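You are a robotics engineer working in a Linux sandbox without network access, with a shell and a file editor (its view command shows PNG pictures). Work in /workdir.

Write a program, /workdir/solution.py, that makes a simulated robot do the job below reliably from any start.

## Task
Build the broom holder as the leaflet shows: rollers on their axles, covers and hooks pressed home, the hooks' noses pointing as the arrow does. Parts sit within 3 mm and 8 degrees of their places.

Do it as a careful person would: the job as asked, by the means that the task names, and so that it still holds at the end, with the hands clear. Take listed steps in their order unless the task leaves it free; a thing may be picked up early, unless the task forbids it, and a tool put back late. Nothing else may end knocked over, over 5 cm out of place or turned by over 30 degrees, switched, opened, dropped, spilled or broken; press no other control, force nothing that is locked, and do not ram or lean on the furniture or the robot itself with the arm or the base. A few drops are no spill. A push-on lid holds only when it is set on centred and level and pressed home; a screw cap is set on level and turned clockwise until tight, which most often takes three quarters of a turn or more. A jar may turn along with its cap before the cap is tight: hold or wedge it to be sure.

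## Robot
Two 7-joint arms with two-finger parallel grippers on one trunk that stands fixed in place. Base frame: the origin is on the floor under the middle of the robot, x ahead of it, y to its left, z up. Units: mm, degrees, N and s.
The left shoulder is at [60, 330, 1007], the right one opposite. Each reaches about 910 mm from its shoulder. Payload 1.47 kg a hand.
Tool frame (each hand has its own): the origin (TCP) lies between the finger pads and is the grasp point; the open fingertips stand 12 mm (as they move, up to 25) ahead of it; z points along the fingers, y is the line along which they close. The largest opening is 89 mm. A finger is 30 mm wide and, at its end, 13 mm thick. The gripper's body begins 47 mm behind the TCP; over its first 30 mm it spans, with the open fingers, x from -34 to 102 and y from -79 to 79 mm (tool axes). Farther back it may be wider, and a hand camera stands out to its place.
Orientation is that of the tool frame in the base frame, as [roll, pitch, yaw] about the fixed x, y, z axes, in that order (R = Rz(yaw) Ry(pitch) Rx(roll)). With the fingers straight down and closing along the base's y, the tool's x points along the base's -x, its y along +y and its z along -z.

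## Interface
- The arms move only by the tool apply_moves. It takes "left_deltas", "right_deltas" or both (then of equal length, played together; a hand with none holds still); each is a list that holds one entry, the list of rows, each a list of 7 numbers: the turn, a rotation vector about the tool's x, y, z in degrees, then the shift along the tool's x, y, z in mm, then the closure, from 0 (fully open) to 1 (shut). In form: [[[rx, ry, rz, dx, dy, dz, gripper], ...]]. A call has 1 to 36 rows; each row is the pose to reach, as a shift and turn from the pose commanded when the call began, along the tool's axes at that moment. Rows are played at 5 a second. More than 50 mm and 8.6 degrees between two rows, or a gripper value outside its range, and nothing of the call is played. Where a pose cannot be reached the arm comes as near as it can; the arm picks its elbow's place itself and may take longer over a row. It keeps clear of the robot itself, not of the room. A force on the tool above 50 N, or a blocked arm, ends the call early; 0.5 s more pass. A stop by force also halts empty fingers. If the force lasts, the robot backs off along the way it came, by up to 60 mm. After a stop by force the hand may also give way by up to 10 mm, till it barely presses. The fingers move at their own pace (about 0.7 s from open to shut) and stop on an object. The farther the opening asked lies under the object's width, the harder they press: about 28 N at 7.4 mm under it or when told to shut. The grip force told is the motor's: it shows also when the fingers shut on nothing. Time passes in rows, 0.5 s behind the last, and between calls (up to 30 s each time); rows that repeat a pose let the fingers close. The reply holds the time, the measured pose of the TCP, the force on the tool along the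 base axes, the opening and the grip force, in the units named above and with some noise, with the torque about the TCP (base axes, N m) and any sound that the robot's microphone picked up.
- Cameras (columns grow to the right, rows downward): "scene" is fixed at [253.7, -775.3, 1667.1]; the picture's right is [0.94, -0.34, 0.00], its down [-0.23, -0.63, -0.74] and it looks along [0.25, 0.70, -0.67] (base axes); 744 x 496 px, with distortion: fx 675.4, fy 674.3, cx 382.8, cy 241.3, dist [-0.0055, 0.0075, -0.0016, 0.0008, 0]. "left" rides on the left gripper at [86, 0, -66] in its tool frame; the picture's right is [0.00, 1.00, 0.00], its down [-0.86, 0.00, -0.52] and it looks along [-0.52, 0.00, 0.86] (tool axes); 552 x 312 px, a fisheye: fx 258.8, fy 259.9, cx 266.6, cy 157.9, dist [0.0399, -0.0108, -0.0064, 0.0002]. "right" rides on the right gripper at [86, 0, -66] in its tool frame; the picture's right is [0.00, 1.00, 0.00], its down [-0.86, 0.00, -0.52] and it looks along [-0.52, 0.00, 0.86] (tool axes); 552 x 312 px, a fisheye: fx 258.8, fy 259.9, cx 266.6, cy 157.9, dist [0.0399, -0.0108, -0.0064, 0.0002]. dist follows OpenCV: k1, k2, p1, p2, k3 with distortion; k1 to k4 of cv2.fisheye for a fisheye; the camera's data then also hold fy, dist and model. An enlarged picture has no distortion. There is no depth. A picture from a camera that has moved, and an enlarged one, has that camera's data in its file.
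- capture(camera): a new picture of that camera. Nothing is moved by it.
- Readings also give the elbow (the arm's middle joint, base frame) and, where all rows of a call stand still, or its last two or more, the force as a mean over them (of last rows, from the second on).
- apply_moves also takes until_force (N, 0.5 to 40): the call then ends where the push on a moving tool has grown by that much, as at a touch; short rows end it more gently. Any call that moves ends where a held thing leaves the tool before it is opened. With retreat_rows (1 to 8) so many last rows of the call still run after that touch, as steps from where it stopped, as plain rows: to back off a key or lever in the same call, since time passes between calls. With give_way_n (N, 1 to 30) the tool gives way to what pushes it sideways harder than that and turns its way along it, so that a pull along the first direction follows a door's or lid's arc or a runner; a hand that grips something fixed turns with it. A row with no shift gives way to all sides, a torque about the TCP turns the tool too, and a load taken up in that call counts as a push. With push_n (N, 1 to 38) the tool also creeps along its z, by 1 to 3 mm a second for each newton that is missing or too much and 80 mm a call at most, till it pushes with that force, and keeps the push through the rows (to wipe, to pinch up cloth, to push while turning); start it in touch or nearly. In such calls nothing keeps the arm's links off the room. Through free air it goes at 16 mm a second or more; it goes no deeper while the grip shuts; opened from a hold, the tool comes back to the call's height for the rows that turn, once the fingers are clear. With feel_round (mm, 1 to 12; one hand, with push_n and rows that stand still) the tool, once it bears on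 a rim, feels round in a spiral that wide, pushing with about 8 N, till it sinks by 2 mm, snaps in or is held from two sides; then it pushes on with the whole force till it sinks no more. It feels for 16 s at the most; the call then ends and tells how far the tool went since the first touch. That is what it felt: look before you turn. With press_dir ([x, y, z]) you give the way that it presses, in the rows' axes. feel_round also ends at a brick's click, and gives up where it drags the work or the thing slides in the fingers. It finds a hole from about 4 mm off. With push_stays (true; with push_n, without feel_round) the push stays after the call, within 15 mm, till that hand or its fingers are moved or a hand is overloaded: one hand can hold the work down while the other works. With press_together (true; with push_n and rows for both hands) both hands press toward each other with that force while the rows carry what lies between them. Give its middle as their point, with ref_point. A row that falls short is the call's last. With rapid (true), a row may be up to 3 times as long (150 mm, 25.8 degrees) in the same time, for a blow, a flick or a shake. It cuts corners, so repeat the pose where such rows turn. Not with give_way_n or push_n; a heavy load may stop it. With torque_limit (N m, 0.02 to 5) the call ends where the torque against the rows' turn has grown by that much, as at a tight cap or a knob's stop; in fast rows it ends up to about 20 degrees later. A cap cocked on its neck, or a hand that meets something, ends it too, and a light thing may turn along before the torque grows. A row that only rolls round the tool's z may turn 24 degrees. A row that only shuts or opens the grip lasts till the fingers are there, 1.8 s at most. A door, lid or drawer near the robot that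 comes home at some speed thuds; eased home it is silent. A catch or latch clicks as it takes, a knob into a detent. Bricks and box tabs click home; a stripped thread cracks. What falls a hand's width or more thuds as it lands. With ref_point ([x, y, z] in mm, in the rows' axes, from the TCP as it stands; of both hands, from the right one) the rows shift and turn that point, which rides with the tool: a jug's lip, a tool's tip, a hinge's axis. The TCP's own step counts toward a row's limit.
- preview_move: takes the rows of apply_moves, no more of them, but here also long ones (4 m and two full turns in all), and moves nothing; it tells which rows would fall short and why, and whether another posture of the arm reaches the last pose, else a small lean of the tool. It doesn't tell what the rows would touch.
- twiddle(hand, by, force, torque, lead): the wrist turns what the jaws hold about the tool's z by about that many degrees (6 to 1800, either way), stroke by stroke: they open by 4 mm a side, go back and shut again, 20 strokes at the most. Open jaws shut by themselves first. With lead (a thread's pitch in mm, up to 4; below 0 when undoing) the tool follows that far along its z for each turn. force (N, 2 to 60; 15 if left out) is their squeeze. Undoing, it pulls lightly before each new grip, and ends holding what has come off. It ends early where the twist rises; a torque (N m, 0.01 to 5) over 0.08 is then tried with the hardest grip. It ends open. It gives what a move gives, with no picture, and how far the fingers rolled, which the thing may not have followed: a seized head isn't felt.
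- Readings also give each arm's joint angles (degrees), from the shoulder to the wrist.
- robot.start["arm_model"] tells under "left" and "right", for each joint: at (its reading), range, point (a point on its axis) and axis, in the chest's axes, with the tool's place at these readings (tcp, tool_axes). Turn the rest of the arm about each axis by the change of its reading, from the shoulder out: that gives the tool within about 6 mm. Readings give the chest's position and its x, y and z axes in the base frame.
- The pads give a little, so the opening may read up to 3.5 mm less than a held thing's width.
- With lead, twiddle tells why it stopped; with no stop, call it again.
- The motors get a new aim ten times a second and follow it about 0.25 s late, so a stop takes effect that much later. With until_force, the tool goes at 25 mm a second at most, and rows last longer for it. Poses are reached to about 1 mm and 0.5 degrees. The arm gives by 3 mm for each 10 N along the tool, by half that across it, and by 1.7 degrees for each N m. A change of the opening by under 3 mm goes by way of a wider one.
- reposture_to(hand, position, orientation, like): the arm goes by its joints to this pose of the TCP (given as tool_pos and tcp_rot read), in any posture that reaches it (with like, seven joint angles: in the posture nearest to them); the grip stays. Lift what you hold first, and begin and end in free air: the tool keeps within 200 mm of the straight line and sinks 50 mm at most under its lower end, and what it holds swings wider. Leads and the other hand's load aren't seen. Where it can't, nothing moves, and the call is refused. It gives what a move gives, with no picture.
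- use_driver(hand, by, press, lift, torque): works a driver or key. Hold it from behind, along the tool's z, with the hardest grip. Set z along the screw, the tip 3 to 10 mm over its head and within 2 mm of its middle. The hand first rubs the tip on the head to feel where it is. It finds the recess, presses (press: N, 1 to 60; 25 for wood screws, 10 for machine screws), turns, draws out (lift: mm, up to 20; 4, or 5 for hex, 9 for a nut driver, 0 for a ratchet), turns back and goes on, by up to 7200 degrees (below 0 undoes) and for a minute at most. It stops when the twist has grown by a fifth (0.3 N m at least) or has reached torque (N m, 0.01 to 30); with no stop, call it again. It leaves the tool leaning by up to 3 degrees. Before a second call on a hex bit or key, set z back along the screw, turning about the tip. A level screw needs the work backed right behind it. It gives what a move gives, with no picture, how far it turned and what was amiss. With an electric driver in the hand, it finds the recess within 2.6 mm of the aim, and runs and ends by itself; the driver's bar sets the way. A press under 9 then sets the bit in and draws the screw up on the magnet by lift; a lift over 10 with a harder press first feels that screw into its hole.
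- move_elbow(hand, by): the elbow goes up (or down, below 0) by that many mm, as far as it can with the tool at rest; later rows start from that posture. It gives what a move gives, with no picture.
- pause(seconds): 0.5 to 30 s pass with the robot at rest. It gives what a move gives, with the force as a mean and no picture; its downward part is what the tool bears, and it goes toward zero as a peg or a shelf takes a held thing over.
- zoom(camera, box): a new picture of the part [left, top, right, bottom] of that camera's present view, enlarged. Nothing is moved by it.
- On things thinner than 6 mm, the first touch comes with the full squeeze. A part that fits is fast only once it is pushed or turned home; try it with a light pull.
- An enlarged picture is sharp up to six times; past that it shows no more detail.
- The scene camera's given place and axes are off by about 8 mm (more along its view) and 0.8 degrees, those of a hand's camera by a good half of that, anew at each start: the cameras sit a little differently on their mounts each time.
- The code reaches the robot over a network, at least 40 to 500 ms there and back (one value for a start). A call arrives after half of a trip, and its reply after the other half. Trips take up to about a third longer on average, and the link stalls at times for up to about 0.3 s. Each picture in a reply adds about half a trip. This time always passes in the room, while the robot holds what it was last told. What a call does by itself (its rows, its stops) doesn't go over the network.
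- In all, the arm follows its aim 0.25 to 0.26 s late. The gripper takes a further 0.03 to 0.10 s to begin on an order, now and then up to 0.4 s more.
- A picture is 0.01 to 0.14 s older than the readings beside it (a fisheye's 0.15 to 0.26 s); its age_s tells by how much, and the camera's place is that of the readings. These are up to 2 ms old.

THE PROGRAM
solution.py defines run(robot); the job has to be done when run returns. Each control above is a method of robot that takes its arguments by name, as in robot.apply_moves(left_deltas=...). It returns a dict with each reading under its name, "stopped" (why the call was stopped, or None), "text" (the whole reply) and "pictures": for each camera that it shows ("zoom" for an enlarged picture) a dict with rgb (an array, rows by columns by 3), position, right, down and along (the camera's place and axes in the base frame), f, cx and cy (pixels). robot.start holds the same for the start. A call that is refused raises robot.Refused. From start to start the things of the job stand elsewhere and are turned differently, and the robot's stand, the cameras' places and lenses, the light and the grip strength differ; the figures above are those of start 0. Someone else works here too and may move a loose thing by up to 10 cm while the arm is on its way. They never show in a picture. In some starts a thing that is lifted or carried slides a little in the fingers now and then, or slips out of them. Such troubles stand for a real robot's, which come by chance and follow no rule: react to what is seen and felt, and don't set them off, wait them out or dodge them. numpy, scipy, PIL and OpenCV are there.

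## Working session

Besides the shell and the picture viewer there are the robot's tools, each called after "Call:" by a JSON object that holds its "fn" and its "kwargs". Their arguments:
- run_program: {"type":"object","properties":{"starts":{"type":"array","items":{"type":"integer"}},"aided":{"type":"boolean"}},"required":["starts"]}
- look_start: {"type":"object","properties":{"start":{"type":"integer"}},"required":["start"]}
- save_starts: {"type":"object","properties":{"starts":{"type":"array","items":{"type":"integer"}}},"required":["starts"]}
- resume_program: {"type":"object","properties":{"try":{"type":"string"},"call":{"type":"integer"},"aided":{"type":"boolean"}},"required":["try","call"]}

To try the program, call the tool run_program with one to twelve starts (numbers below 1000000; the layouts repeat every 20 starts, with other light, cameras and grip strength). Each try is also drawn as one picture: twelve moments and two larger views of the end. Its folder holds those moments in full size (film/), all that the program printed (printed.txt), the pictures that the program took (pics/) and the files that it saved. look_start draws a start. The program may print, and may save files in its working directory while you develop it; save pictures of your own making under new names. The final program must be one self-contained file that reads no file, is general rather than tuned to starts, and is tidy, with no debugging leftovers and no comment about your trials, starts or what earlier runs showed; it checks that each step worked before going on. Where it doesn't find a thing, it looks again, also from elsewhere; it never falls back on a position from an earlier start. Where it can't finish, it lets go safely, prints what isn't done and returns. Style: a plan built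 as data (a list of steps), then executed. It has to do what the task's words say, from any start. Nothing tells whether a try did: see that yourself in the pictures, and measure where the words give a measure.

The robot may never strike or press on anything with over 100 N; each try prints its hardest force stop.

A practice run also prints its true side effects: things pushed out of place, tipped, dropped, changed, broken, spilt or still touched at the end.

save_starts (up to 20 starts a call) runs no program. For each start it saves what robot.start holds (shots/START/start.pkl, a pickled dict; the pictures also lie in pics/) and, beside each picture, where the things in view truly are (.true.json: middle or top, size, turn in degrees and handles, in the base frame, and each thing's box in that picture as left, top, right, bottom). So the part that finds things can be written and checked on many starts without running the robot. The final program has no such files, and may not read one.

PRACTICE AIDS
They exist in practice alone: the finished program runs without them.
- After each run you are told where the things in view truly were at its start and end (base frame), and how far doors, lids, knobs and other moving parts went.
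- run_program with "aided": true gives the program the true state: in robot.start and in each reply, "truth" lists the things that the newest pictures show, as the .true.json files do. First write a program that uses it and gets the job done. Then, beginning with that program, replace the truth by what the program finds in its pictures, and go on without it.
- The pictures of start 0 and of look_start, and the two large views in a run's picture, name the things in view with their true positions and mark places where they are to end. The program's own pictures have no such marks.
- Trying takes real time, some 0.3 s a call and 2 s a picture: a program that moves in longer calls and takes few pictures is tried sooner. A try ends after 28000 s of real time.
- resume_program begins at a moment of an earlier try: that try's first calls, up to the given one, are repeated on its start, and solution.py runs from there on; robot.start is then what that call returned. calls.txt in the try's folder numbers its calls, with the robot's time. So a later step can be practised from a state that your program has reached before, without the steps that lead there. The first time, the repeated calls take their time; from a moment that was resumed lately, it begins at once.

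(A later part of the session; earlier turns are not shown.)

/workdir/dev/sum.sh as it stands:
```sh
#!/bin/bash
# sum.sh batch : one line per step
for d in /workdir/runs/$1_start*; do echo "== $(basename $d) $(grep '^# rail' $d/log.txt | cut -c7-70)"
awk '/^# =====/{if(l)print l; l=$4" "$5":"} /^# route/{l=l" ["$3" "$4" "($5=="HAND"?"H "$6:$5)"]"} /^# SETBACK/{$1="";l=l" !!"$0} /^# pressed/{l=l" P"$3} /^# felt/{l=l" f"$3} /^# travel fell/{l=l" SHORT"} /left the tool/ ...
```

```bash
cd /workdir; cat src/00_head.py src/10_shapes.py src/50_plan.py
```

```text
"""Builds the broom holder: two rollers, two covers and three hooks on the rail.

The hand cameras find the rail and calibrate themselves on it. Each part is then
located by fitting its outline, picked with a grasp that also suits its seat (set
down and taken anew where no such grasp exists), measured in the fingers, put in,
pressed home and checked. Lengths are in mm, poses are 4 x 4 matrices.
"""
import contextlib
import functools
import itertools
import re
from collections import namedtuple

import cv2
import numpy as np
from scipy.ndimage import maximum_filter1d
from scipy.optimize import least_squares
from scipy.spatial import ConvexHull
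from scipy.spatial.transform import Rotation

cv2.setNumThreads(1)


# ---------------------------------------------------------------- geometry

X, Y, Z = np.eye(3)


def pose(rotation=np.eye(3), place=(0, 0, 0)):
    T = np.eye(4)
    T[:3, :3], T[:3, 3] = rotation, place
    return T


def shift(x=0.0, y=0.0, z=0.0):
    return pose(place=(x, y, z))


def turn(axis, degrees):
    return pose(Rotation.from_rotvec(np.radians(degrees) * np.asarray(axis)).as_matrix())


def moved(T, by):
    return pose(T[:3, :3], T[:3, 3] + by)


def nudge(step):
    """The pose of a small step: three shifts, then a rotation vector in degrees."""
    return pose(Rotation.from_rotvec(step[3:6], degrees=True).as_matrix(), step[:3])


def step_of(T):
    return np.r_[T[:3, 3], Rotation.from_matrix(T[:3, :3]).as_rotvec(degrees=True)]


def inv(T):
    return np.linalg.inv(T)


def apply(T, points):
    """Points carried by one pose, or by each of a stack of poses."""
    points = np.asarray(points, float)
    if T.ndim == 2:
        return points @ T[:3, :3].T + T[:3, 3]
    return points @ T[:, :3, :3].transpose(0, 2, 1) + T[:, None, :3, 3]


def unit(v):
    return v / (np.linalg.norm(v, axis=-1, keepdims=True) + 1e-12)


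def dot(a, b):
    return np.sum(a * b, -1)


def angle(a, b):
    return np.degrees(np.arccos(np.clip(dot(unit(a), unit(b)), -1, 1)))


def swing(a, b):
    """The rotation vectors of the shortest turns that take directions a to b."""
    return unit(np.cross(a, b)) * np.radians(angle(a, b))[..., None]


def leaning(yaw, lean):
    """A tool that points down with its camera toward yaw, the camera's side raised by lean."""
    return turn(Z, yaw) @ turn(X, 180) @ turn(Y, lean)


def grid(*axes):
    return np.stack(np.meshgrid(*axes, indexing="ij"), -1).reshape(-1, len(axes))


def sample(image, pixels):
    """Image values at pixel positions of any shape; 0 outside the image."""
    flat = np.asarray(pixels, np.float32).reshape(-1, 2)
    padded = np.zeros((-(-max(len(flat), 1) // 1024) * 1024, 2), np.float32)
    padded[:len(flat)] = flat
    values = cv2.remap(image, padded.reshape(-1, 1024, 2), None, cv2.INTER_LINEAR)
    return values.reshape(len(padded), -1)[:len(flat)].reshape(pixels.shape[:-1] + image.shape[2:])


# ---------------------------------------------------------------- the parts

def prism(corners, low, high, bevel):
    """Vertices of a convex polygon drawn out along z, with bevelled ends."""
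    corners = np.asarray(corners, float)
    before = unit(corners - np.roll(corners, 1, 0))
    after = np.roll(before, -1, 0)
    inward = (before + after)[:, ::-1] * [-1, 1] / (1 + np.sum(before * after, 1, keepdims=True))
    return np.vstack([np.c_[corners + inset * inward, np.full(len(corners), z)] for inset, z in
                      ((bevel, low), (0, low + bevel), (0, high - bevel), (bevel, high))])


def arc(x, y, radius, first, last, count):
    a = np.radians(np.linspace(first, last, count))
    return np.c_[x + radius * np.cos(a), y + radius * np.sin(a)]


def disc(x, y, radius, count=16):
    return arc(x, y, radius, 0, 360 - 360 / count, count)


def oblong(x, y, bevel):
    a, b = x - bevel, y - bevel
    return [(x, b), (a, y), (-a, y), (-x, b), (-x, -b), (-a, -y), (a, -y), (x, -b)]


def sphere_directions(count):
    z, a = 1 - (2 * np.arange(count) + 1) / count, np.arange(count) * np.pi * (3 - 5 ** 0.5)
    return np.c_[np.sqrt(1 - z * z) * np.cos(a), np.sqrt(1 - z * z) * np.sin(a), z]


def outline(pieces, project, spacing):
    """Points of the part on its outline in a picture, and the outward normals there."""
    rings = []
    for piece in pieces:
        pixels = project(piece)
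        order = cv2.convexHull(pixels.astype(np.float32), returnPoints=False)[:, 0]
        sides = np.roll(pixels[order], -1, 0) - pixels[order]
        rings.append((piece[order], pixels[order], sides, unit(sides[:, ::-1] * [1, -1])))
    points, normals = [], []
    for ring in rings:
        corners, pixels, sides, outward = ring
        lengths = np.linalg.norm(sides, axis=1) + 1e-9
        ends = np.cumsum(lengths)
        at = np.arange(spacing / 2, ends[-1], spacing)
        i = np.searchsorted(ends, at)
        u = (1 - (ends[i] - at) / lengths[i])[:, None]
        beside = pixels[i] + u * sides[i] + 0.3 * spacing * outward[i]
        free = np.ones(len(i), bool)
        for other in rings:
            if other is not ring:
                free &= (beside @ other[3].T - np.sum(other[1] * other[3], 1)).max(1) > 0
        points.append((corners[i] + u * (np.roll(corners, -1, 0)[i] - corners[i]))[free])
        normals.append(outward[i][free])
    return np.vstack(points), np.vstack(normals)


class Shape:
    """A part as convex pieces, in the frame that it has on the rail."""
    DIRECTIONS = sphere_directions(400)

    def __init__(self, name, colour, pieces, round_=False):
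        self.name, self.colour, self.pieces, self.round = name, colour, pieces, round_
        self.vertices = np.vstack(pieces)
        self.middle = (self.vertices.min(0) + self.vertices.max(0)) / 2
        self.faces = [ConvexHull(piece).equations for piece in pieces]
        low, high = self.vertices.min(0), self.vertices.max(0)
        cells = grid(*[np.linspace(a + 0.1, b - 0.1, int((b - a) / 1.2)) for a, b in zip(low, high)])
        depth = self.distance(cells)
        self.skin = cells[(depth < 0) & (depth > -1.3)]
        rings = [self.ring(d) for d in self.DIRECTIONS]
        self.rings, self.ring_normals = np.array([r[0] for r in rings]), np.array([r[1] for r in rings])
        self.ring_lengths = np.array([r[2] for r in rings])
        axes = Rotation.from_rotvec(swing(Z, sphere_directions(120)))
        spins = [0] if round_ else np.arange(0, 360, 20)
        self.attitudes = np.vstack([(axes * Rotation.from_euler("z", s, True)).as_matrix() for s in spins])

    def distance(self, points):
        """Roughly how far outside the part the points lie (below 0 inside)."""
        return np.min([(points @ f[:, :3].T + f[:, 3]).max(-1) for f in self.faces], axis=0)

    def ring(self, direction, count=40):
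        """The outline as seen from afar along a direction."""
        axes = Rotation.from_rotvec(swing(Z, direction)).as_matrix()[:, :2]
        points, normals = outline(self.pieces, lambda p: p @ axes, 1.0)
        pick = np.linspace(0, len(points) - 1, count).astype(int)
        return points[pick], normals[pick] @ axes.T, len(points)


ROLLER = Shape("roller", "orange", [prism(disc(0, 0, 13.45, 32), 0, 21.9, 0.8)], round_=True)
COVER = Shape("cover", "green", [
    prism(np.vstack([arc(11.2, 20.2, 11.8, 0, 90, 7), arc(-11.2, 20.2, 11.8, 90, 180, 7),               # plate
                     arc(-19, -5, 4, 180, 270, 4), arc(19, -5, 4, 270, 360, 4)]), 0, 10.1, 1.3),
    *[prism(disc(x, 0, 3, 10), -9, 1, 0.9) for x in (-14, 14)]])                                        # pegs
HOOK = Shape("hook", "green", [
    prism(oblong(3.9, 3.9, 0.5), 0, 12.1, 1.2),                                                         # peg
    prism(oblong(6.9, 6.9, 0.5), 10.1, 13.8, 0.5),                                                      # collar
    prism(oblong(4.3, 5.8, 0.5), 12.8, 44.2, 0.3),                                                      # stem
    apply(turn(X, 90), prism([(-4.3, 37.1), (4.3, 37.1), (20.8, 44.3), (20.8, 48.6), (0, 46.3),         # nose
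                              (-4.3, 44.2)], -6, 6, 0.5))])


# ---------------------------------------------------------------- grasps

SPARE = 12.0    # by how much the fingers open beyond a part's width
# A grasp's leeway is by how much the fingers may miss its width when they have closed.
Grasp = namedtuple("Grasp", "tool width cost spare leeway", defaults=[SPARE, 3])


def grasps(closing, approach, width, points, leans, inset=7.0, corner=8.0, signs=(1, -1)):
    """Tool poses in a part's frame that put the pads, inset from their leading corner, on a point.

    Each point is x, y, z and its cost. A leaning pad moves toward its raised side by up to corner."""
    found = []
    for sign, (*point, cost), lean in itertools.product(signs, points, leans):
        y = sign * closing
        aside = corner * np.clip(lean / 32, -1, 1)
        tool = (pose(np.c_[np.cross(y, approach), y, approach], point) @ turn(Y, lean)
                @ shift(aside, 0, inset - fingertips(width)))
        found.append(Grasp(tool, width, cost))
    return found


def resting(shape, attitudes, yaws):
    """Poses of a part that rests on the origin, taken a little low for safety."""
    poses = [turn(Z, yaw) @ attitude @ shift(*-shape.middle) for attitude in attitudes for yaw in yaws]
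    return [moved(T, -Z * (apply(T, shape.vertices)[:, 2].min() + 1.5)) for T in poses]


class Kind:
    """How a kind of part may be held, laid down and put in.

    Only the seating grasps hold it well enough to put it in; twins are the poses in which it looks the same.
    From above it is at least breadth mm broad. It meets the rail entry mm above its seat, may be let go at
    the lifts, and is pressed home at a point."""

    def __init__(self, shape, seating, others, twins, rests, breadth, entry, lifts, press):
        self.shape, self.grasps, self.seating = shape, seating + others, len(seating)
        self.twins, self.rests = np.array(twins), np.array(rests)
        self.breadth, self.entry, self.lifts, self.press = breadth, entry, lifts, press
        self.tools = np.array([g.tool for g in self.grasps])
        self.widths, self.costs = np.array([[g.width, g.cost] for g in self.grasps]).T

    def has_entered(self, seat, place):
        """Whether the part, at a place, is on its way into its seat and not on the rim or beside it."""
        local = inv(seat) @ place
        foot = apply(local, self.shape.middle) - self.shape.middle if self.shape.round else local[:3, 3]
        upright = abs(local[2, 2]) if self.shape.round else local[2, 2]
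        return np.hypot(*foot[:2]) < 4.5 and foot[2] < self.entry - 1.8 and upright > np.cos(np.radians(12))

    def pairs(self):
        """Which two grasps can be on the part at once."""
        boxes = [hand_boxes(w, w + SPARE) for w in self.widths]
        skins = np.array([apply(T, box_skin(b[:8], 12)[::3]) for T, b in zip(self.tools, boxes)], object)
        return np.array([[box_distance(b, apply(inv(T), np.asarray(s, float))).min() > 4 for s in skins]
                         for T, b in zip(self.tools, boxes)])


ROLLER_FLIP = shift(*ROLLER.middle) @ turn(X, 180) @ shift(*-ROLLER.middle)
ROLLERS = Kind(
    ROLLER,
    grasps(Y, -Z, 26, [(0, 0, 13, 0), (0, 0, 17, 0.6), (0, 0, 21.5, 2.5)],
           (0, 15, 30, 45, 55, -15, -30, -45), signs=[1])
    + grasps(Y, -Z, 26, [(0, 0, 17, 1), (0, 0, 20, 2)], (48, 55), 4, corner=-2.5, signs=[1]),
    grasps(Y, X, 26, [(0, 0, 11, 1), (0, 0, 16, 1), (0, 0, 21, 1.5)], (0, 15, 28, -15, -28), 4, signs=[1]),
    [turn(Z, spin) @ flip for spin in range(0, 360, 15) for flip in (np.eye(4), ROLLER_FLIP)],
    resting(ROLLER, [np.eye(4)], [0]) + resting(ROLLER, [turn(Y, 30)], range(0, 360, 45)),
    breadth=12, entry=22.5, lifts=(1, 5, 9, 12), press=None)
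COVER_LEANS = (0, 12, 25, 38, -12, -25, -38)
COVERS = Kind(
    COVER,
    grasps(X, -Z, 46, [(0, 7, 4, 0), (0, 7, 7, 0.5), (0, 0, 5, 0.6), (0, 0, 9, 2), (0, 14, 8, 1.5)], COVER_LEANS, 5)
    + grasps(Y, -Z, 41, [(0, 11.5, 6, 0.5), (0, 11.5, 9, 2)], COVER_LEANS, 5)
    + grasps(*apply(turn(X, 14), [Y, -Z]), 41,
             [(0, 11.5, 6, 1.5), (0, 11.5, 8, 2), (7, 11.5, 7.5, 2.8), (-7, 11.5, 7.5, 2.8)], COVER_LEANS, 6),
    grasps(X, Z, 46, [(0, 10, -1, 1)], (36, 50, -36, -50), 5) + grasps(X, Y, 46, [(0, 5, 5, 0.5)], (0, 25, -25), 6),
    [np.eye(4)], resting(COVER, [turn(X, -16.8), turn(X, -90)], range(0, 360, 30)),
    breadth=40, entry=9.0, lifts=(0, 3), press=(0, 3, 10))
HOOKS = Kind(
    HOOK,
    grasps(Y, -Z, 12, [(3, 0, 41, 0), (3, 0, 44, 1)], (0, 15, 28, 40, -15, -28, -40))
    + grasps(Y, -Z, 12, [(0, 0, 42, 1.5)], (40, -40), 5, corner=5),
    [g for side in (Y, -Y) for g in
     grasps(X, side, 14, [(0, 0, 10, 0), (0, 0, 2, 1), (0, -2 * side[1], 19, 1)], (0, 15, 30, -15, -30), 4)
     + grasps(X, side, 25, [(8.2, 0, 40, 3)], (0, 25, -25), 4)]
    + grasps(Y, X, 14, [(0, 0, 10, 0.5), (-2.5, 0, 12, 1)], (0, 22, 45, -22, -45), 4, corner=0)
    + grasps(Y, -X, 14, [(0, 0, 10, 0.5)], (0, 30, -30), 4),
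    [np.eye(4)], resting(HOOK, [turn(X, 92.3), turn(X, -92.3), turn(Y, 68)], range(0, 360, 45)),
    breadth=12, entry=10.0, lifts=(0, 3), press=(1, 0, 46.5))


def way_in(tools):
    """The direction, nearest to straight down, along which the fingers slide past a part."""
    closing = tools[..., :3, 1]
    return unit(closing * closing[..., 2:] - Z)


@functools.cache
def hand_skin(width, spare):
    """Points on the fingers' ends and on the rest of a hand that opens round a part."""
    boxes = hand_boxes(width, width + spare)
    return box_skin(boxes[:2], 4.5), np.vstack([box_skin(boxes[2:-1], 16), box_skin(boxes[-1:], 30)])


def risk(bench, tools, width, spare=SPARE):
    """How near the hand comes to things at these poses; infinite where it would touch."""
    fingers, body = hand_skin(width, spare)
    cost = np.full(len(tools), np.inf)
    i = np.flatnonzero(bench.room(bench.tight, tools, np.vstack([fingers[::9], body[::9]])) > 1)
    above = tools[i].copy()
    above[:, :3, 3] -= 12 * way_in(above)
    near = np.minimum(bench.room(bench.tight, tools[i], fingers), bench.room(bench.tight, above, fingers))
    far, easy = bench.room(bench.wide, tools[i], body), bench.room(bench.easy, tools[i], fingers)
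    cost[i] = np.where((near > 1) & (far > 4),
                       np.maximum(2.5 - near, 0) / 2 + np.maximum(15 - far, 0) / 8 + 1.0 * (easy < 0), np.inf)
    return cost


# ---------------------------------------------------------------- routes

# A route takes a part from where it lies: an arm grips it at pick, may hand it to the other arm at meeting,
# and the last arm to hold it leaves it at end: its seat, a rest, or (None) any free place.
Hold = namedtuple("Hold", "arm grasp")
Route = namedtuple("Route", "cost first pick meeting last end seated")
NO_ROUTE = Route(np.inf, *[None] * 6)
FETCHING = 20    # what it costs to only fetch a part out, which does not bring it any nearer to its seat


class Planner:
    """Chooses arms and grasps; it shuns tool poses that are like the failed ones."""

    def __init__(self, bench, arms, kind, failed):
        self.bench, self.arms, self.kind, self.failed = bench, arms, kind, failed

    def costs(self, tools, widths, spare=SPARE, steepest=62):
        """What it costs each arm to grip at each pose."""
        cost = np.array([arm.effort(tools, steepest) for arm in self.arms])
        for width in set(widths):
            i = np.flatnonzero((widths == width) & np.isfinite(cost).any(0))
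            cost[:, i] += risk(self.bench, tools[i], width, spare)
        for tool in self.failed:
            cost += 3 * np.all(np.abs(tools - tool) < [0.3, 0.3, 0.3, 12], axis=(1, 2))
        return cost

    def table(self, places, twins=None, steepest=62):
        """The cost of holding the part at each place, by place, arm and grasp; and the twin to use."""
        kind = self.kind
        twins = kind.twins if twins is None else twins
        tools = np.asarray(places)[:, None, None] @ twins[:, None] @ kind.tools
        widths = np.broadcast_to(kind.widths, tools.shape[:3]).ravel()
        cost = self.costs(tools.reshape(-1, 4, 4), widths, SPARE, steepest)
        cost = cost.reshape(2, *tools.shape[:3]).transpose(1, 0, 3, 2)
        return cost.min(3), cost.argmin(3)

    def meetings(self):
        """Poses in the air, low over the board, at which one hand may take the part from the other."""
        shape = self.kind.shape
        middle = apply(self.bench.rail, [-70, 0, 85]) * [1, 0.5, 1]
        return np.array([pose(R, middle - R @ shape.middle) for R in Rotation.random(700, random_state=0).as_matrix()])

    def fetch(self, place):
        """The best of all grips, sure or not, that get the part out of a tight spot."""
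        shape = self.kind.shape
        middle, skin = apply(place, shape.middle), apply(place, shape.skin[::len(shape.skin) // 600 + 1])
        frames = np.array([moved(leaning(yaw, lean) @ turn(X, roll), middle) for yaw, lean, roll in
                           itertools.product(range(0, 360, 12), range(-36, 49, 12), (-15, 0, 15))])
        found = []
        for frame in frames[np.isfinite([arm.effort(frames @ shift(z=-20)) for arm in self.arms]).any(0)]:
            points = apply(inv(frame), skin)
            for aside, depth in itertools.product(range(-25, 26, 5), np.arange(-10, 12, 2.5)):
                beyond = np.maximum(np.abs(points[:, 0] - aside) - 15, points[:, 2] - depth)
                held, near = points[beyond < -2], points[beyond < 1.5]
                if len(held) < 15:
                    continue
                low, high = held[:, 1].min(), held[:, 1].max()
                pads = held[held[:, 1] < low + 0.7], held[held[:, 1] > high - 0.7]
                skew = np.linalg.norm((pads[0].mean(0) - pads[1].mean(0))[::2]) / (high - low)
                taper, shallow = np.ptp(near[:, 1]) - (high - low), 5 - depth + np.vstack(pads)[:, 2].mean()
                if skew < 0.6 and taper < 4:
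                    low, high = near[:, 1].min(), near[:, 1].max()
                    width = 2 * round((high - low + 1) / 2)
                    found.append((frame @ shift(aside, (low + high) / 2, depth - fingertips(width)), width,
                                  20 * skew ** 2 + taper + abs(aside) / 15 + width / 40 + max(shallow, 0) / 2))
        if not found:
            return NO_ROUTE
        tools, widths, doubts = map(np.array, zip(*found))
        cost = self.costs(tools, widths, 6) + doubts
        a, i = np.unravel_index(cost.argmin(), cost.shape)
        hold = Hold(self.arms[a], Grasp(inv(place) @ tools[i], widths[i], 0, 7, 8))
        return Route(cost.min() + FETCHING, hold, place, None, hold, None, False)

    def best(self, place, seat):
        if self.kind.shape.round:    # its x is turned downward, so that the grasps of a lying one are level
            place = place @ turn(Z, np.degrees(np.arctan2(-place[2, 1], -place[2, 0])))
        route = self.route(place, seat)
        if route.cost > FETCHING + 2:
            route = min(route, self.fetch(place), key=lambda r: r.cost)
        return route if np.isfinite(route.cost) else None

    def route(self, place, seat):
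        """The best way to bring the part from its place to the seat, or to a rest from which it can go on."""
        kind, same = self.kind, np.eye(4)[None]
        picks, pick_twins = self.table([place])
        picks = picks[0] + kind.costs
        seats = np.array([seat @ shift(z=lift) for lift in kind.lifts])
        puts, put_twins = self.table(seats, steepest=57)
        puts = puts + np.array(kind.lifts)[:, None, None] / 8
        to_seat = puts.min(0) + kind.costs
        to_seat[:, kind.seating:] = np.inf
        ways = [to_seat]
        if np.isfinite(picks).any() and (picks + to_seat).min() > 4:
            meetings = self.meetings()
            outward = -(meetings[:, None] @ kind.tools)[:, None, :, 1, 2] * [[arm.side] for arm in self.arms]
            air = np.where(outward > 0.2, self.table(meetings, same, 70)[0], np.inf)
            takes = (air + to_seat)[:, ::-1]
            handed = air + np.stack([takes[..., fits].min(2, initial=np.inf) for fits in kind.pairs], 2)
            handed += 2 if kind is HOOKS else 9
            ways.append(handed.min(0))
            rests = (self.bench.free_places()[:, None] @ kind.rests).reshape(-1, 4, 4)
            if len(rests) and (picks + np.min(ways, 0)).min() > 7:
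                lays, lay_twins = self.table(rests)
                onward = (lays + kind.costs + np.min(ways, 0)).min((1, 2))
                if kind is ROLLERS:    # set down aslant, a roller tips onto its end, as in its first rest
                    onward = np.repeat(onward[::len(kind.rests)], len(kind.rests))
                laid = lays + onward[:, None, None] + 3 + 2 * len(self.failed)
                ways.append(laid.min(0))
        total = picks + np.array(ways)
        how, a, g = np.unravel_index(total.argmin(), total.shape)
        first, held = Hold(self.arms[a], kind.grasps[g]), place @ kind.twins[pick_twins[0, a, g]]
        if how == 2:
            r = laid[:, a, g].argmin()
            return Route(total.min(), first, held, None, first, rests[r] @ kind.twins[lay_twins[r, a, g]], False)
        meeting = None
        if how == 1:
            m = handed[:, a, g].argmin()
            meeting, a, g = meetings[m], 1 - a, np.where(kind.pairs[g], takes[m, a], np.inf).argmin()
        lift = puts[:, a, g].argmin()
        return Route(total.min(), first, held, meeting, Hold(self.arms[a], kind.grasps[g]),
                     seats[lift] @ kind.twins[put_twins[lift, a, g]], True)
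```

```bash
cd /workdir; cat src/40_arm.py src/30_bench.py; dev/sum.sh 017 | cut -c1-200 | head -80
```

```text
# ---------------------------------------------------------------- the arms

class Setback(Exception):
    """A move or a check did not come out as it should."""


Posture = namedtuple("Posture", "lean bearing twist stretch bend last_joint elbow links")
UPPER_ARM, FOREARM, WRIST_OFFSET, WRIST_TO_TCP, LINK_RADIUS = 297.7, 351.2, 76.0, 247.0, 52.0


class Arm:
    def __init__(self, robot, readings, name):
        self.robot, self.readings, self.name = robot, readings, name
        chest = pose(np.transpose(readings["chest axes"]), readings["chest position"])
        self.shoulder = apply(chest, readings["arm_model"][name]["point"][0])
        self.side = 1 if name == "left" else -1
        self.parking = moved(leaning(0, 15), self.shoulder + [330, 120 * self.side, -20])
        self.mount, self.closure = CAMERA_MOUNT, 0.0
        self.other = None
        self.load = None        # the Fit of the held part, in the tool's frame
        self.snaps = 0          # how often the present part has been heard to snap under this hand

    def order(self, control, **arguments):
        try:
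            reply = getattr(self.robot, control)(**arguments)
        except self.robot.Refused as refusal:
            raise Setback(f"{control} is refused: {refusal}") from refusal
        self.readings.update(reply)
        self.snaps += bool(re.search("heard:.*snap", reply["text"]))
        return reply

    def read(self, what):
        return self.readings[f"{self.name}_{what}"]

    @property
    def tool(self):
        return pose(Rotation.from_euler("xyz", self.read("tcp_rot"), degrees=True).as_matrix(), self.read("tool_pos"))

    @property
    def opening(self):
        return float(np.clip(self.read("grip_width"), 0, FULL_OPENING))

    @property
    def boxes(self):
        """The hand and what it holds."""
        boxes = hand_boxes(self.opening, self.opening)
        if self.load:
            held = apply(self.load.pose, self.load.shape.vertices)
            boxes = np.concatenate([boxes, [(held.min(0), held.max(0))]])
        return boxes

    @property
    def parked(self):
        return self.miss(self.parking) < 30

    def posture(self, tools):
        """How the arm stands, with its elbow up, at each of a stack of tool poses."""
        z = tools[:, :3, 2]
        flange = tools[:, :3, 3] - WRIST_TO_TCP * z - self.shoulder
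        outward = offset = unit(flange * [1, 1, 0])
        for _ in range(4):
            wrist = flange - WRIST_OFFSET * offset
            stretch, outward = np.linalg.norm(wrist, axis=1), unit(wrist * [1, 1, 0])
            rise = np.arcsin(wrist[:, 2] / stretch) + np.arccos(np.clip(
                (UPPER_ARM ** 2 + stretch ** 2 - FOREARM ** 2) / (2 * UPPER_ARM * stretch), -1, 1))
            elbow = UPPER_ARM * (np.cos(rise)[:, None] * outward + np.sin(rise)[:, None] * Z)
            slope = np.arctan2(dot(wrist - elbow, outward), (elbow - wrist)[:, 2]) - np.radians(12.8)
            forearm = np.sin(slope)[:, None] * outward - np.cos(slope)[:, None] * Z
            offset = unit(forearm - dot(forearm, z)[:, None] * z)
        lean, bearing = swing(-Z, z), np.arctan2(flange[:, 1], flange[:, 0])
        x = Rotation.from_rotvec(lean).apply(tools[:, :3, 0], inverse=True)
        twist = (np.arctan2(x[:, 1], x[:, 0]) - bearing + np.pi) % (2 * np.pi) - np.pi
        links = np.concatenate([np.linspace(elbow, wrist, 9, axis=1), flange[:, None]], axis=1)
        return Posture(lean, np.degrees(bearing), np.degrees(twist), stretch,
                       np.degrees(slope - np.arctan2(dot(z, outward), -z[:, 2])), angle(offset, tools[:, :3, 0]),
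                       elbow + self.shoulder, links + self.shoulder)

    def effort(self, tools, steepest=62):
        """How awkward the poses are for this arm; infinite out of reach and where the wrist would flip."""
        p = self.posture(tools)
        lean, twist = np.degrees(np.linalg.norm(p.lean, axis=1)), np.maximum(np.abs(p.twist), p.last_joint)
        cost = ((np.maximum(p.stretch - 560, 0) / 50) ** 2 + (np.maximum(330 - p.stretch, 0) / 70) ** 2
                + (twist / 125) ** 4 + (lean / 55) ** 2 + (np.maximum(32 - p.bend, 0) / 18) ** 2)
        return np.where((p.stretch < 622) & (p.stretch > 240) & (twist < 150) & (lean < steepest) & (p.bend > 10),
                        cost, np.inf)

    def gap(self, tools, boxes):
        """How far the arm, with its hand at each of these poses, stays from the other arm."""
        other = self.other
        mine, theirs = self.posture(tools).links, other.posture(other.tool[None]).links[0]
        return np.min([box_distance(other.boxes, apply(inv(other.tool) @ tools, box_skin(boxes, 25))).min(1),
                       box_distance(other.boxes, apply(inv(other.tool), mine)).min(1) - LINK_RADIUS - 20,
                       box_distance(boxes, apply(inv(tools), theirs)).min(1) - LINK_RADIUS - 20,
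                       np.linalg.norm(mine[:, :, None] - theirs, axis=3).min((1, 2)) - 2 * LINK_RADIUS - 20], axis=0)

    def ease(self, way, boxes):
        """1 if the arm follows the poses with room to spare, less where it is stretched or near the other arm.

        It may be as near as it is at the ends of the way, but has to draw away in between."""
        gaps, stretch = self.gap(way, boxes), self.posture(way).stretch
        gone = np.r_[0, np.cumsum(np.linalg.norm(np.diff(way[:, :3, 3], axis=0), axis=1))]
        wanted = np.clip(np.minimum(gaps[0] + gone / 10, gaps[-1] + (gone[-1] - gone) / 10), 4, 22)
        return min(np.min(gaps / wanted), 1 - (stretch.max() - max(622, stretch[0])) / 30, 1)

    def way(self, start, target, pace):
        """Poses from start to target that turn the wrist the way round that it can go."""
        lean, bearing, twist = self.posture(np.array([start, target]))[:3]
        if abs(twist[0]) > 155:
            twist[0] += 360 * np.round((self.side * self.read("joint angles")[6] - twist[0]) / 360)
        yaw = bearing + twist
        turning = np.hypot(np.degrees(np.linalg.norm(lean[1] - lean[0])), yaw[1] - yaw[0])
        count = int(max(np.linalg.norm((target - start)[:3, 3]) / pace, turning / pace * 5)) + 2
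        u = np.linspace(0, 1, count)[:, None]
        rotations = Rotation.from_rotvec(lean[0] + u * (lean[1] - lean[0])).as_matrix()
        return np.array([pose(R @ leaning(a, 0)[:3, :3], p) for R, a, p in zip(
            rotations, np.linspace(*yaw, count), np.linspace(start[:3, 3], target[:3, 3], count))])

    def play(self, targets, opening=None, pace=45, hold=2, **options):
        """Goes straight through the poses; tells why it was stopped, if it was."""
        if opening is not None:
            self.closure = float(np.clip(1 - opening / FULL_OPENING, 0, 1))
        here, steps = self.tool, []
        for target in targets:
            step = step_of(inv(here) @ target)
            count = int(max(np.linalg.norm(step[:3]) / pace, np.linalg.norm(step[3:]) / 8.2)) + 1
            steps += [here @ nudge(step * (k + 1) / count) for k in range(count)]
            here = target
        now, later = (steps + [here] * hold, []) if len(steps) + hold <= 36 else (steps[:30], steps[30:])
        rows = [[*np.roll(step_of(inv(self.tool) @ T), 3).tolist(), self.closure] for T in now]
        reply = self.order("apply_moves", **{self.name + "_deltas": [rows]}, **options)
        if later and not reply["stopped"] and self.miss(now[-1]) < 15:
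            return self.play(later, None, pace, hold, **options)
        return reply["stopped"]

    def miss(self, target):
        """How far the tool is from a pose, a degree counting as a mm."""
        return np.linalg.norm(step_of(inv(self.tool) @ target))

    def settle(self, target, within=1.3):
        for _ in range(4):
            if self.play([target], pace=10) or self.miss(target) < within:
                break
        if self.miss(target) > 3:
            raise Setback(f"the {self.name} hand does not get to its place")

    def back_off(self):
        """A short move up and back, or whichever way leads clear of the other arm."""
        ways = sphere_directions(200)[:100]
        gaps = [self.gap(np.array([moved(self.tool, step * way) for way in ways]), self.boxes) for step in (20, 40)]
        way = ways[np.argmax(np.minimum(gaps, 30).sum(0) + 4 * ways @ (2 * Z - self.tool[:3, 2]))]
        self.play([moved(self.tool, 40 * way)], pace=15)

    def feel_in(self, direction, force):
        """Feels for a hole with what the hand holds, pushes it in and eases off."""
        self.play([self.tool], feel_round=4, push_n=force, press_dir=(direction @ self.tool[:3, :3]).tolist())

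    def raise_elbow(self):
        if np.linalg.norm(self.posture(self.tool[None]).elbow - self.read("elbow")) > 100:
            with contextlib.suppress(Setback):
                self.order("move_elbow", hand=self.name, by=200)

    def reposture(self, target):
        """Goes to a pose by the joints, into a plain posture; only for use in free air."""
        self.order("reposture_to", hand=self.name, position=target[:3, 3].tolist(), like=[0, -30, 0, 140, 0, 55, 0],
                   orientation=Rotation.from_matrix(target[:3, :3]).as_euler("xyz", degrees=True).tolist())

    def grip(self, opening):
        self.play([self.tool], opening, hold=4)

    def look(self, point=None, radius=0):
        """An enlarged picture round a point, or of the middle of all that the camera sees."""
        lens = self.readings["lenses"][self.name]
        height, width = lens["rgb"].shape[:2]
        middle, half = np.array([width, height]) / 2, height / 2
        if point is not None:
            p = apply(inv(self.tool @ self.mount), point)
            off_axis = np.radians(angle(p, Z))
            bent = off_axis * (1 + lens["dist"][0] * off_axis ** 2)
            middle = [lens["cx"], lens["cy"]] + lens["f"] * bent * unit(p[:2])
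            half = np.clip(lens["f"] * radius / np.linalg.norm(p), 46, height / 2)
            middle = np.clip(middle, half, [width - half, height - half])
        box = [int(round(v)) for v in (*(middle - half), *(middle + half))]
        picture = self.order("zoom", camera=self.name, box=box)["pictures"]["zoom"]
        return View(picture, self, [(arm.tool, hand_boxes(arm.opening, arm.opening)) for arm in (self, self.other)])

    def aimed(self, point, distance, yaw, lean, up=5, aside=0):
        """The tool's pose that shows a point so many degrees above and beside the picture's middle."""
        ray = unit(np.array([np.tan(np.radians(aside)), -np.tan(np.radians(up)), 1]))
        attitude = leaning(yaw, lean)
        return moved(attitude, point - apply(attitude @ CAMERA_MOUNT, distance * ray))

    def bearing(self, point):
        return np.degrees(np.arctan2(*(point - self.shoulder)[1::-1]))


# ---------------------------------------------------------------- the bench

TABLE = -12.0
KIT = [  # x range, y range and top of each box, in the rail's frame
    (-155, 65, -370, 370, 0),                                                           # board
    (-53, 53, -88, 88, 6), (-25, 25, -153, 153, 6),                                     # frame round the rail
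    (-39, 25, 195, 255, 14), (-39, 25, 280, 340, 14), (-30, -3, -345, -195, 14),        # wooden stands
    (-40, 40, -140, 140, 8),                                                            # rail
    *[(-34, -18, y - 8, y + 8, 20) for y in (124, 0, -124)],                            # sockets
    *[(x - 5, x + 5, y - 5, y + 5, 32) for x in (22, -6) for y in (33, -99)],           # tubes
    *[(5, 11, y - 3, y + 3, 30) for y in (53.5, -78.5)],                                # axles
    *[(-18, 34, y - 7, y + 6, 32) for y in (94, -38)],                                  # walls
    (86, 104, 268, 412, 6), (142, 390, 60, 420, 55), (72, 390, 432, 700, 130)]          # post and baskets
SEARCHED = np.array([(-200, -560, TABLE + 2), (122, 560, 44)])


def carve(views, colour, rail, region, pitch, known):
    """The cells of a region (rail's frame) that show a colour in the pictures, apart from known parts."""
    cells = grid(*[np.arange(a, b, pitch) for a, b in zip(*region)])
    shown, bare = np.zeros((2, len(cells)), np.int8)
    for view in views:
        mask = np.float32(view.map(colour) > LEVELS[colour])
        explained = np.zeros_like(mask)
        for fit in known:
            grow = 2 * int(1.5 * view.scale(fit.pose[:3, 3]) + 1) + 1
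            for piece in fit.shape.pieces:
                hull = cv2.convexHull(view.project(apply(fit.pose, piece)).astype(np.int32))
                cv2.polylines(cv2.fillConvexPoly(explained, hull, 1), [hull], True, 1, grow)
        alive = np.flatnonzero(bare < 2)
        pixels = view.project(apply(rail, cells[alive]))
        clear = view.clear(pixels)
        shown[alive] += clear & (sample(mask * (1 - explained), pixels) > 0.3)
        bare[alive] += clear & (sample(cv2.dilate(mask, np.ones((3, 3))), pixels) < 0.3)
    return cells[(shown >= 2) & (3 * bare <= shown - 1)]


class Bench:
    """What stands on the table, as maps of heights in the rail's frame with 1 mm cells."""
    CORNER, SIZE = np.array([-350, -750]), (750, 1500)

    def __init__(self, rail):
        self.rail, self.mounted = rail, []
        self.loose = {colour: np.zeros((0, 3)) for colour in LEVELS}
        self.kit = np.full(self.SIZE, TABLE, np.float32)
        for *sides, top in KIT:
            x0, x1, y0, y1 = np.round(sides - np.repeat(self.CORNER, 2)).astype(int)
            self.kit[x0:x1 + 1, y0:y1 + 1] = np.maximum(self.kit[x0:x1 + 1, y0:y1 + 1], top)
        self.floor = cv2.erode(np.minimum(self.kit, 0), np.ones((9, 9)))
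        x, y = np.indices(self.SIZE) + self.CORNER[:, None, None]
        self.leaflet = np.float32(np.where(y < 40, np.clip(2 * (x - 92), TABLE, 280), TABLE))
        self.update()

    def update(self):
        def stamped(image, things):
            image, points = image.copy(), np.vstack([np.zeros((0, 3)), *things])
            np.maximum.at(image, tuple(np.round(points[:, :2] - self.CORNER).astype(int).T), points[:, 2])
            return image

        def grown(image, radius):
            return cv2.dilate(image, cv2.getStructuringElement(cv2.MORPH_ELLIPSE, (2 * radius + 1,) * 2))

        built = stamped(self.kit, [apply(inv(self.rail) @ fit.pose, fit.shape.skin) for fit in self.mounted])
        self.built = cv2.morphologyEx(built, cv2.MORPH_CLOSE, np.ones((3, 3)))
        heights = stamped(self.built, [points + Z for points in self.loose.values()])
        self.tight = grown(heights, 2)
        self.easy = np.maximum(grown(heights, 5), self.leaflet)
        self.wide = np.maximum(grown(heights, 11), self.leaflet)

    def height_over(self, heights, points):
        """How high points of the rail's frame are above a map."""
        cells = np.clip(points[..., :2] - self.CORNER + 0.5, 0, np.array(self.SIZE) - 1).astype(int)
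        return points[..., 2] - heights[cells[..., 0], cells[..., 1]]

    def hides(self, eye, points):
        """Whether the kit or a mounted part stands between an eye and the points."""
        eye, points = apply(inv(self.rail), eye), apply(inv(self.rail), points)
        rays = points[..., None, :] + unit(eye - points)[..., None, :] * np.arange(1, 60, 2.0)[:, None]
        return np.any(self.height_over(self.built, rays) < -1.5, axis=-1)

    def room(self, heights, poses, points):
        """For each pose, how far above a map the lowest of the points that it carries is."""
        poses = inv(self.rail) @ poses
        return np.concatenate([self.height_over(heights, apply(poses[i:i + 200], points)).min(1)
                               for i in range(0, len(poses), 200)] + [[]])

    def note_loose(self, views, region, pitch, known=()):
        """Renews what is known of the loose things in a region."""
        for colour, old in self.loose.items():
            cells = carve(views, colour, self.rail, region, pitch, self.mounted + list(known))
            cells = cells[self.height_over(self.kit, cells) > 1]
            outside = np.any((old[:, :2] < region[0, :2]) | (old[:, :2] > region[1, :2]), axis=1)
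            self.loose[colour] = np.vstack([old[outside], cells])
        self.update()

    def spots(self, colour):
        """The middles (rail's frame) of the loose things of a colour, and how broad they are."""
        points = self.loose[colour]
        cells = tuple(np.round(points[:, :2] - self.CORNER).astype(int).T)
        plan = np.zeros(self.SIZE, np.uint8)
        plan[cells] = 1
        plan = cv2.dilate(plan, np.ones((5, 5)))
        _, labels, stats, _ = cv2.connectedComponentsWithStats(plan)
        breadth = 2 * cv2.distanceTransform(plan, cv2.DIST_L2, 5)[cells]
        return [(points[labels[cells] == i].mean(0), breadth[labels[cells] == i].max())
                for i, area in enumerate(stats[:, 4]) if i and area > 150]

    def note_part(self, fit):
        """Counts a part among the loose things."""
        colour = fit.shape.colour
        self.loose[colour] = np.vstack([self.loose[colour], apply(inv(self.rail) @ fit.pose, fit.shape.skin)])
        self.update()

    def note_mounted(self, fit):
        """Counts a part as built in, and no longer among the loose things."""
        loose = self.loose[fit.shape.colour]
        self.loose[fit.shape.colour] = loose[fit.shape.distance(apply(inv(fit.pose) @ self.rail, loose)) > 8]
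        self.mounted.append(fit)
        self.update()

    def free_places(self):
        """Places on the board in front of the rail with as little as may be near them."""
        poses = np.array([self.rail @ shift(-100, y) for y in range(-300, 301, 20)])
        free = [self.room(self.tight, poses, grid(np.arange(-40, 41, 4.0), np.arange(-r, r + 1, 4.0), [0])) > -1
                for r in (56, 44, 32)]
        chosen = []
        for i in np.argsort(np.abs(np.linspace(-0.3, 0.3, len(poses))) - np.sum(free, 0)):
            if (free[2][i] or not chosen) and all(abs(i - j) > 3 for j in chosen):
                chosen.append(i)
        return poses[chosen[:5]]
== 017_start100  [639.8  19.6 762.3   0.    0.    0.1] [ 0.2 -0.2 -0.1  0.  -0. 
left roller: [2.9 l:5 seat] !! SETBACK the part is no longer where it was s0.00/t0 [2.6 r:2 seat] s0.97/t0
right roller: [3.9 l:14 seat] s0.94/t0
left cover: [6.9 l:135 seat] f1 s0.88/t0
right cover: [4.8 l:51 seat] f1 s0.93/t2
left hook: [7.3 r:68 H l:18] repos f1 s0.84/t1
middle hook: [6.0 r:68 H l:4] f1 s0.93/t2
right hook: [8.5 r:93 REST] [4.1 l:83 H r:15] repos f1 s0.89/t0
== 017_start101  [689.9  19.6 762.4   0.   -0.    0.2] [ 0.2 -0.1 -0.3 -0.1 -0. 
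left roller: [3.7 l:9 seat] s0.43/t13 !! SETBACK the part does not sit as it should s0.34/t13 [3.6 l:10 seat] f0 s0.97/t0
right roller: [6.6 l:10 seat] s0.92/t0
left cover: [8.0 l:23 REST] [22.0 l:w42 FETCH] [3.5 l:42 seat] f1 s0.90/t2
right cover: [3.0 r:3 seat] f1 s0.88/t0
left hook: [5.9 l:83 H r:17] f1 s0.91/t1
middle hook: [6.6 r:68 H l:5] DROP !! SETBACK the part is not in the fingers s0.00/t92 repos [4.2 l:83 H r:16] f1 s0.87/t0
right hook: [9.9 r:81 H l:13] f1 s0.75/t0
== 017_start102  [689.8 119.7 761.9   0.    0.    0.1] [ 0.2  0.1 -0.7  0.   0. 
left roller: [3.1 l:5 seat] s0.95/t0
right roller: [3.9 l:11 seat] s0.91/t0
left cover: [1.3 l:5 seat] f1 s0.92/t2
right cover: [22.9 l:w56 FETCH] [3.8 r:9 seat] f1 s0.96/t0
left hook: [7.1 r:83 H l:14] repos f1 s0.87/t0
middle hook: [5.7 l:83 H r:16] !! SETBACK the part is no longer where it was s0.02/t0 [4.7 l:83 H r:16] f1 repos s0.90/t2
right hook: [7.9 r:79 H l:12] f1 s0.87/t3
== 017_start103  [639.7  69.6 762.2   0.    0.   -0.1] [ 0.  -0.2  0.1 -0.1 -0. 
left roller: [2.4 l:5 seat] s0.87/t0
right roller: [2.4 r:2 seat] s0.93/t0
left cover: [3.3 l:86 seat] f1 s0.89/t2
right cover: [2.9 l:35 seat] f1 s0.86/t0
left hook: [23.2 l:w14 FETCH] [4.9 l:83 H r:17] f1 s0.87/t1
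middle hook: [6.3 l:68 H r:15] f1 s0.87/t1
right hook: [21.9 r:w54 FETCH] [4.1 l:83 H r:15] repos f1 s0.89/t1
== 017_start108  [639.6 -30.3 762.8   0.    0.   -0. ] [-0.1 -0.1  0.7  0.  -0. 
left roller: [2.3 r:2 seat] s0.30/t21 !! SETBACK the part does not sit as it should s0.29/t21 [1.9 r:2 seat] s0.97/t0
right roller: [22.9 l:w28 FETCH] [8.5 r:24 seat] s0.97/t180
left cover: [6.9 l:61 REST] DROP !! SETBACK the part is not in the fingers s0.00/t17 [6.1 l:92 seat] f1 s0.76/t1
right cover: [2.7 r:3 seat] f1 s0.92/t2
left hook: [22.3 r:w28 FETCH] [7.5 r:83 H l:18] repos f1 s0.77/t1
middle hook: [6.4 r:68 H l:4] f1 s0.83/t4
right hook: [6.6 r:42 H l:23] !! SETBACK the part is no longer where it was s0.02/t4 [4.5 r:32 H l:16] f1 s0.83/t0
== 017_start109  [739.9 -30.5 762.4   0.    0.    0.1] [ 0.1 -0.  -0.1 -0.   0. 
left roller: [4.7 l:10 seat] s0.96/t0
right roller: [6.8 r:11 seat] s0.96/t0
left cover: [7.0 l:136 seat] f1 s0.91/t1
right cover: [None  ] [22.2 r:w42 FETCH] [4.3 r:54 seat] f1 s0.96/t0
left hook: [9.2 l:94 H r:24] f1 s0.94/t1
middle hook: [7.2 r:68 H l:5] f1 s0.85/t1
right hook: [23.0 r:w16 FETCH] [11.6 r:110 REST] [5.5 r:30 seat] f1 s0.81/t3
== 017_start117  [589.7  69.7 762.3  -0.    0.    0. ] [ 0.1  0.  -0.2  0.   0. 
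left roller: [2.0 l:6 seat] repos s0.98/t0
right roller: [2.4 r:6 seat] s0.87/t0
left cover: [1.2 l:39 seat] repos f1 s0.95/t3
right cover: [2.7 l:7 seat] f1 s0.91/t2
left hook: [5.3 l:83 H r:16] f1 s0.89/t1
middle hook: [4.3 l:83 H r:15] f1 s0.93/t1
right hook: [5.8 r:83 H l:4] DROP !! SETBACK the part is not in the fingers s0.03/t1 [5.4 l:83 H r:15] repos f1 s0.90/t1
== 017_start118  [689.8 119.5 762.2   0.    0.    0. ] [ 0.1 -0.2 -0.2 -0.1 -0. 
left roller: [3.1 l:5 seat] s0.95/t0
right roller: [3.4 r:2 seat] s0.96/t0
left cover: [6.1 l:30 seat] f0 s0.89/t5 P1 s0.82/t0
right cover: [5.2 r:85 seat] f1 s0.94/t3
left hook: [7.5 r:83 H l:14] repos f1 s0.85/t0
middle hook: [8.2 l:96 H r:24] way0.5 way0.5 !! SETBACK there is no free way for the right hand s0.03/t92 [4.5 l:83 H r:16] f1 s0.78/t1
right hook: [5.9 r:68 H l:4] !! SETBACK the part is not seen well in the fingers repos s0.03/t92 [5.2 l:83 H r:16] !! SETBACK the part is no longer where it was repos s0.09/t92 [21.6 r:w54 FETCH] [4.4
```

```bash
cd /workdir; cat dev/lg.sh; dev/lg.sh 017_start101 "===== the left roller" 70 220; echo; grep -h -A1 "put_in" runs/01[457]_*/log.txt | head -5
```

```text
#!/bin/bash
# lg.sh run from-pattern [lines]
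grep -v "^# kept\|^# register" runs/$1/log.txt | sed -n "/$2/,\$p" | head -${3:-70} | sed -E "s/^([0-9]+) [0-9]+s apply/\1/; s/ q \[[^]]*\]//; s/\{'until_force': ([0-9]+)\}/uf\1/; s/, / /g" | cut -c1-${4:-200}
# ===== the left roller on its axle
47 l 22  p [454.0 80.8 1034.3] F [0.8 0.5 0.2] w 88.8
49 l 7  p [451.2 239.5 1035.3] F [-0.3 -0.8 0.6] w 88.8
51 l 7  p [452.7 399.5 1032.5] F [0.6 0.0 0.4] w 88.8
52 107s move_ l 0 {'hand': 'left' 'by': 200} p [452.8 399.4 1032.2] F [0.3 -0.4 0.5] w 88.8 left hand out of reach approached as far as the arm can: row 1
54 l 6  p [388.9 450.4 986.9] F [0.4 -0.4 -0.1] w 88.8
55 r 14  p [453.2 -58.8 1031.6] F [0.1 0.3 -0.3] w 88.8
56 111s move_ r 0 {'hand': 'right' 'by': 200} p [453.5 -59.3 1031.5] F [-0.3 0.6 0.0] w 88.8 right hand out of reach approached as far as the arm can: row 1
58 r 7  p [451.3 -219.0 1035.6] F [0.2 0.2 1.0] w 88.8
60 r 7  p [450.9 -379.0 1034.4] F [1.1 0.3 0.0] w 88.8
# survey [('green' [(-160.0 267.0 45) (-132.0 395.0 45) (-138.0 -214.0 18) (-83.0 -51.0 25) (28.0 -331.0 39)]) ('orange' [(32.0 268.0 32) (46.0 352.0 32)])]
62 r 6  p [390.6 -451.7 988.9] F [0.1 0.7 -0.4] w 88.8
63 121s move_ r 0 {'hand': 'right' 'by': 200} p [390.5 -451.7 988.5] F [-0.4 -0.4 0.5] w 88.8 right hand out of reach approached as far as the arm can: row 1
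64 l 12  p [699.9 370.7 887.0] F [0.4 -0.5 -0.4] w 88.8
66 l 16  p [637.5 368.0 887.8] F [1.2 -0.2 0.2] w 88.8
68 l 32  p [717.4 335.1 886.2] F [-0.8 0.0 -0.3] w 88.8
# examine roller [737.4 372.1 776.5] sup 0.95 miss 0 at [738.1 372.2 773.3] tilt 1 | err [0.1 0.2 0.3] true tilt 0
# route 3.7 l:9  seat lean 15/15 z 782
70 l 18  p [736.8 371.9 838.7] F [-0.1 -0.5 0.2] w 38.2
# take sup 0.98 miss 0 at [737.6 371.9 773.6] tilt 1 moved 0.58
72 l 4  p [737.5 371.5 824.2] F [-0.2 0.4 0.5] w 38.2
73 l 8 uf6 p [735.4 372.4 798.9] F [0.2 1.0 -0.2] w 38.2
74 l 3 uf6 p [736.2 371.5 798.2] F [-0.4 0.2 0.3] w 38.1
75 l 5  p [736.3 371.4 798.2] F [0.6 0.0 0.1] w 26.9
# gripped 26.9 26
76 l 4  p [735.6 371.1 827.7] F [0.5 0.5 0.1] w 26.9
77 l 16  p [699.4 72.7 842.2] F [-0.3 -0.6 -0.1] w 26.9
79 r 18  p [704.9 -61.2 848.4] F [-0.7 0.2 0.0] w 88.8
81 r 4  p [705.5 -104.7 890.8] F [-0.4 0.8 -0.6] w 88.8
# load 3 sup 0.92 miss 0 at [699.   72.9 815.5] tilt 2 change [-1.9  0.4  1.7  1.2  2.2 -2.7] | err [ 0.   1.9 -1.5] true tilt 1
83 r 18  p [390.8 -452.0 984.6] F [1.6 -0.8 0.3] w 88.8
84 l 3  p [698.5 72.7 833.0] F [0.1 0.0 0.6] w 26.9
85 l 3  p [698.1 71.8 832.9] F [-1.0 -0.6 -1.0] w 26.9
86 l 9 uf6 p [698.7 71.9 827.6] F [0.2 0.3 0.2] w 26.9 stopped in row 6 (left hand): the force on the tool changed by as much as was asked; the commanded pose now lies on the row's line as far along as the tool got
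# put_in [ 0.4 -0.1 19.7]
87 l 5  p [698.7 71.9 827.8] F [0.1 0.0 0.2] w 38.4
88 l 5  p [699.0 71.8 868.3] F [0.1 0.6 0.5] w 38.4
89 l 4  p [691.4 112.1 882.3] F [-0.9 0.5 0.1] w 88.6
91 l 23  p [607.4 110.4 884.3] F [-0.2 0.2 -0.1] w 88.6
93 l 15  p [703.0 176.8 877.2] F [0.1 -0.2 -0.5] w 88.6
# seat sup 0.43 miss 0 at [697.   71.7 788.8] tilt 11 [-2.6 -2.4  7.7 -4.3 10.4  4.9] | err [-1.  -0.3 -6.2] true tilt 13
# SETBACK the part does not sit as it should
95 l 5  p [706.8 176.5 917.1] F [-0.9 0.9 -0.1] w 88.6
96 l 14  p [387.9 450.0 985.7] F [-0.3 0.0 -0.1] w 88.6
97 l 15  p [665.5 88.3 882.6] F [-0.1 0.2 0.5] w 88.6
99 l 16  p [608.6 112.3 882.6] F [0.7 0.5 0.4] w 88.6
101 l 11  p [573.0 23.6 831.7] F [0.2 0.1 -0.3] w 88.6
# seat sup 0.34 miss 0 at [698.1  73.7 784.3] tilt 12 [-0.3  2.6  3.1 11.1  3.1  0.7] | err [  0.1   1.7 -10.7] true tilt 13
103 l 14  p [432.4 88.8 1033.4] F [0.1 -0.3 0.1] w 88.6
105 l 7  p [435.6 246.4 1032.4] F [-0.2 0.5 -1.3] w 88.6
106 188s move_ l 0 {'hand': 'left' 'by': 200} p [435.6 246.0 1032.6] F [-0.7 0.3 0.4] w 88.6 left hand out of reach approached as far as the arm can: row 1
108 l 7  p [432.1 407.7 1034.6] F [-0.4 0.5 0.0] w 88.6
109 191s move_ l 0 {'hand': 'left' 'by': 200} p [431.8 407.0 1034.6] F [0.1 -1.0 0.1] w 88.6 left hand out of reach approached as far as the arm can: row 1
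111 l 6  p [390.4 449.2 984.5] F [-0.3 -0.1 0.3] w 88.6
112 r 14  p [434.7 -53.8 1034.3] F [0.0 0.7 0.4] w 88.8
113 195s move_ r 0 {'hand': 'right' 'by': 200} p [435.4 -54.1 1034.7] F [-0.1 -0.3 -0.8] w 88.8 right hand out of reach approached as far as the arm can: row 1
115 r 7  p [431.6 -212.1 1033.9] F [-0.3 0.0 -0.3] w 88.8
117 r 7  p [433.4 -375.5 1035.0] F [1.0 0.0 0.3] w 88.8
# survey [('green' [(-160.0 267.0 45) (-132.0 395.0 45) (-138.0 -215.0 18) (-83.0 -52.0 26) (28.0 -331.0 39)]) ('orange' [(7.0 54.0 25) (32.0 267.0 32)])]
119 r 6  p [390.3 -448.5 984.8] F [-0.4 0.6 0.2] w 88.8
120 204s move_ r 0 {'hand': 'right' 'by': 200} p [390.7 -448.8 984.1] F [0.3 0.1 -0.3] w 88.8 right hand out of reach approached as far as the arm can: row 1
121 l 13  p [616.5 161.5 873.7] F [0.3 -0.7 -0.5] w 88.6
123 l 8  p [644.2 -33.4 872.3] F [0.0 0.5 -0.2] w 88.6
125 l 5  p [659.5 68.0 898.0] F [-0.9 0.2 -0.1] w 88.6
# examine roller [698.5  76.2 789.6] sup 0.82 miss 0 at [697.7  71.7 796.7] tilt 165 | err [-0.3 -0.3  1.7] true tilt 13
# route 3.6 l:10  seat lean 16/30 z 779
127 l 17  p [693.7 68.0 865.5] F [-0.1 0.1 0.8] w 37.6
# take sup 0.98 miss 0 at [698.   72.  796.9] tilt 14 moved 0.5
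129 l 4  p [694.4 68.1 848.0] F [0.8 0.5 1.1] w 37.6
130 l 8 uf6 p [697.3 68.2 821.9] F [-0.6 0.4 0.2] w 37.6

# put_in [0.5 0.5 7. ]
121 235s apply r 5  p [598.8, -30.0, 808.0] F [0.3, -0.6, 0.2] w 38.1 q [13, 35, 10, 102, 39, 40, 82]
--
# put_in [ 0.1 -0.1  6.1]
202 398s apply r 5  p [598.8, -162.4, 807.8] F [0.6, 1.2, 0.7] w 38.1 q [32, 33, -29, 106, 59, 58, 60]
```

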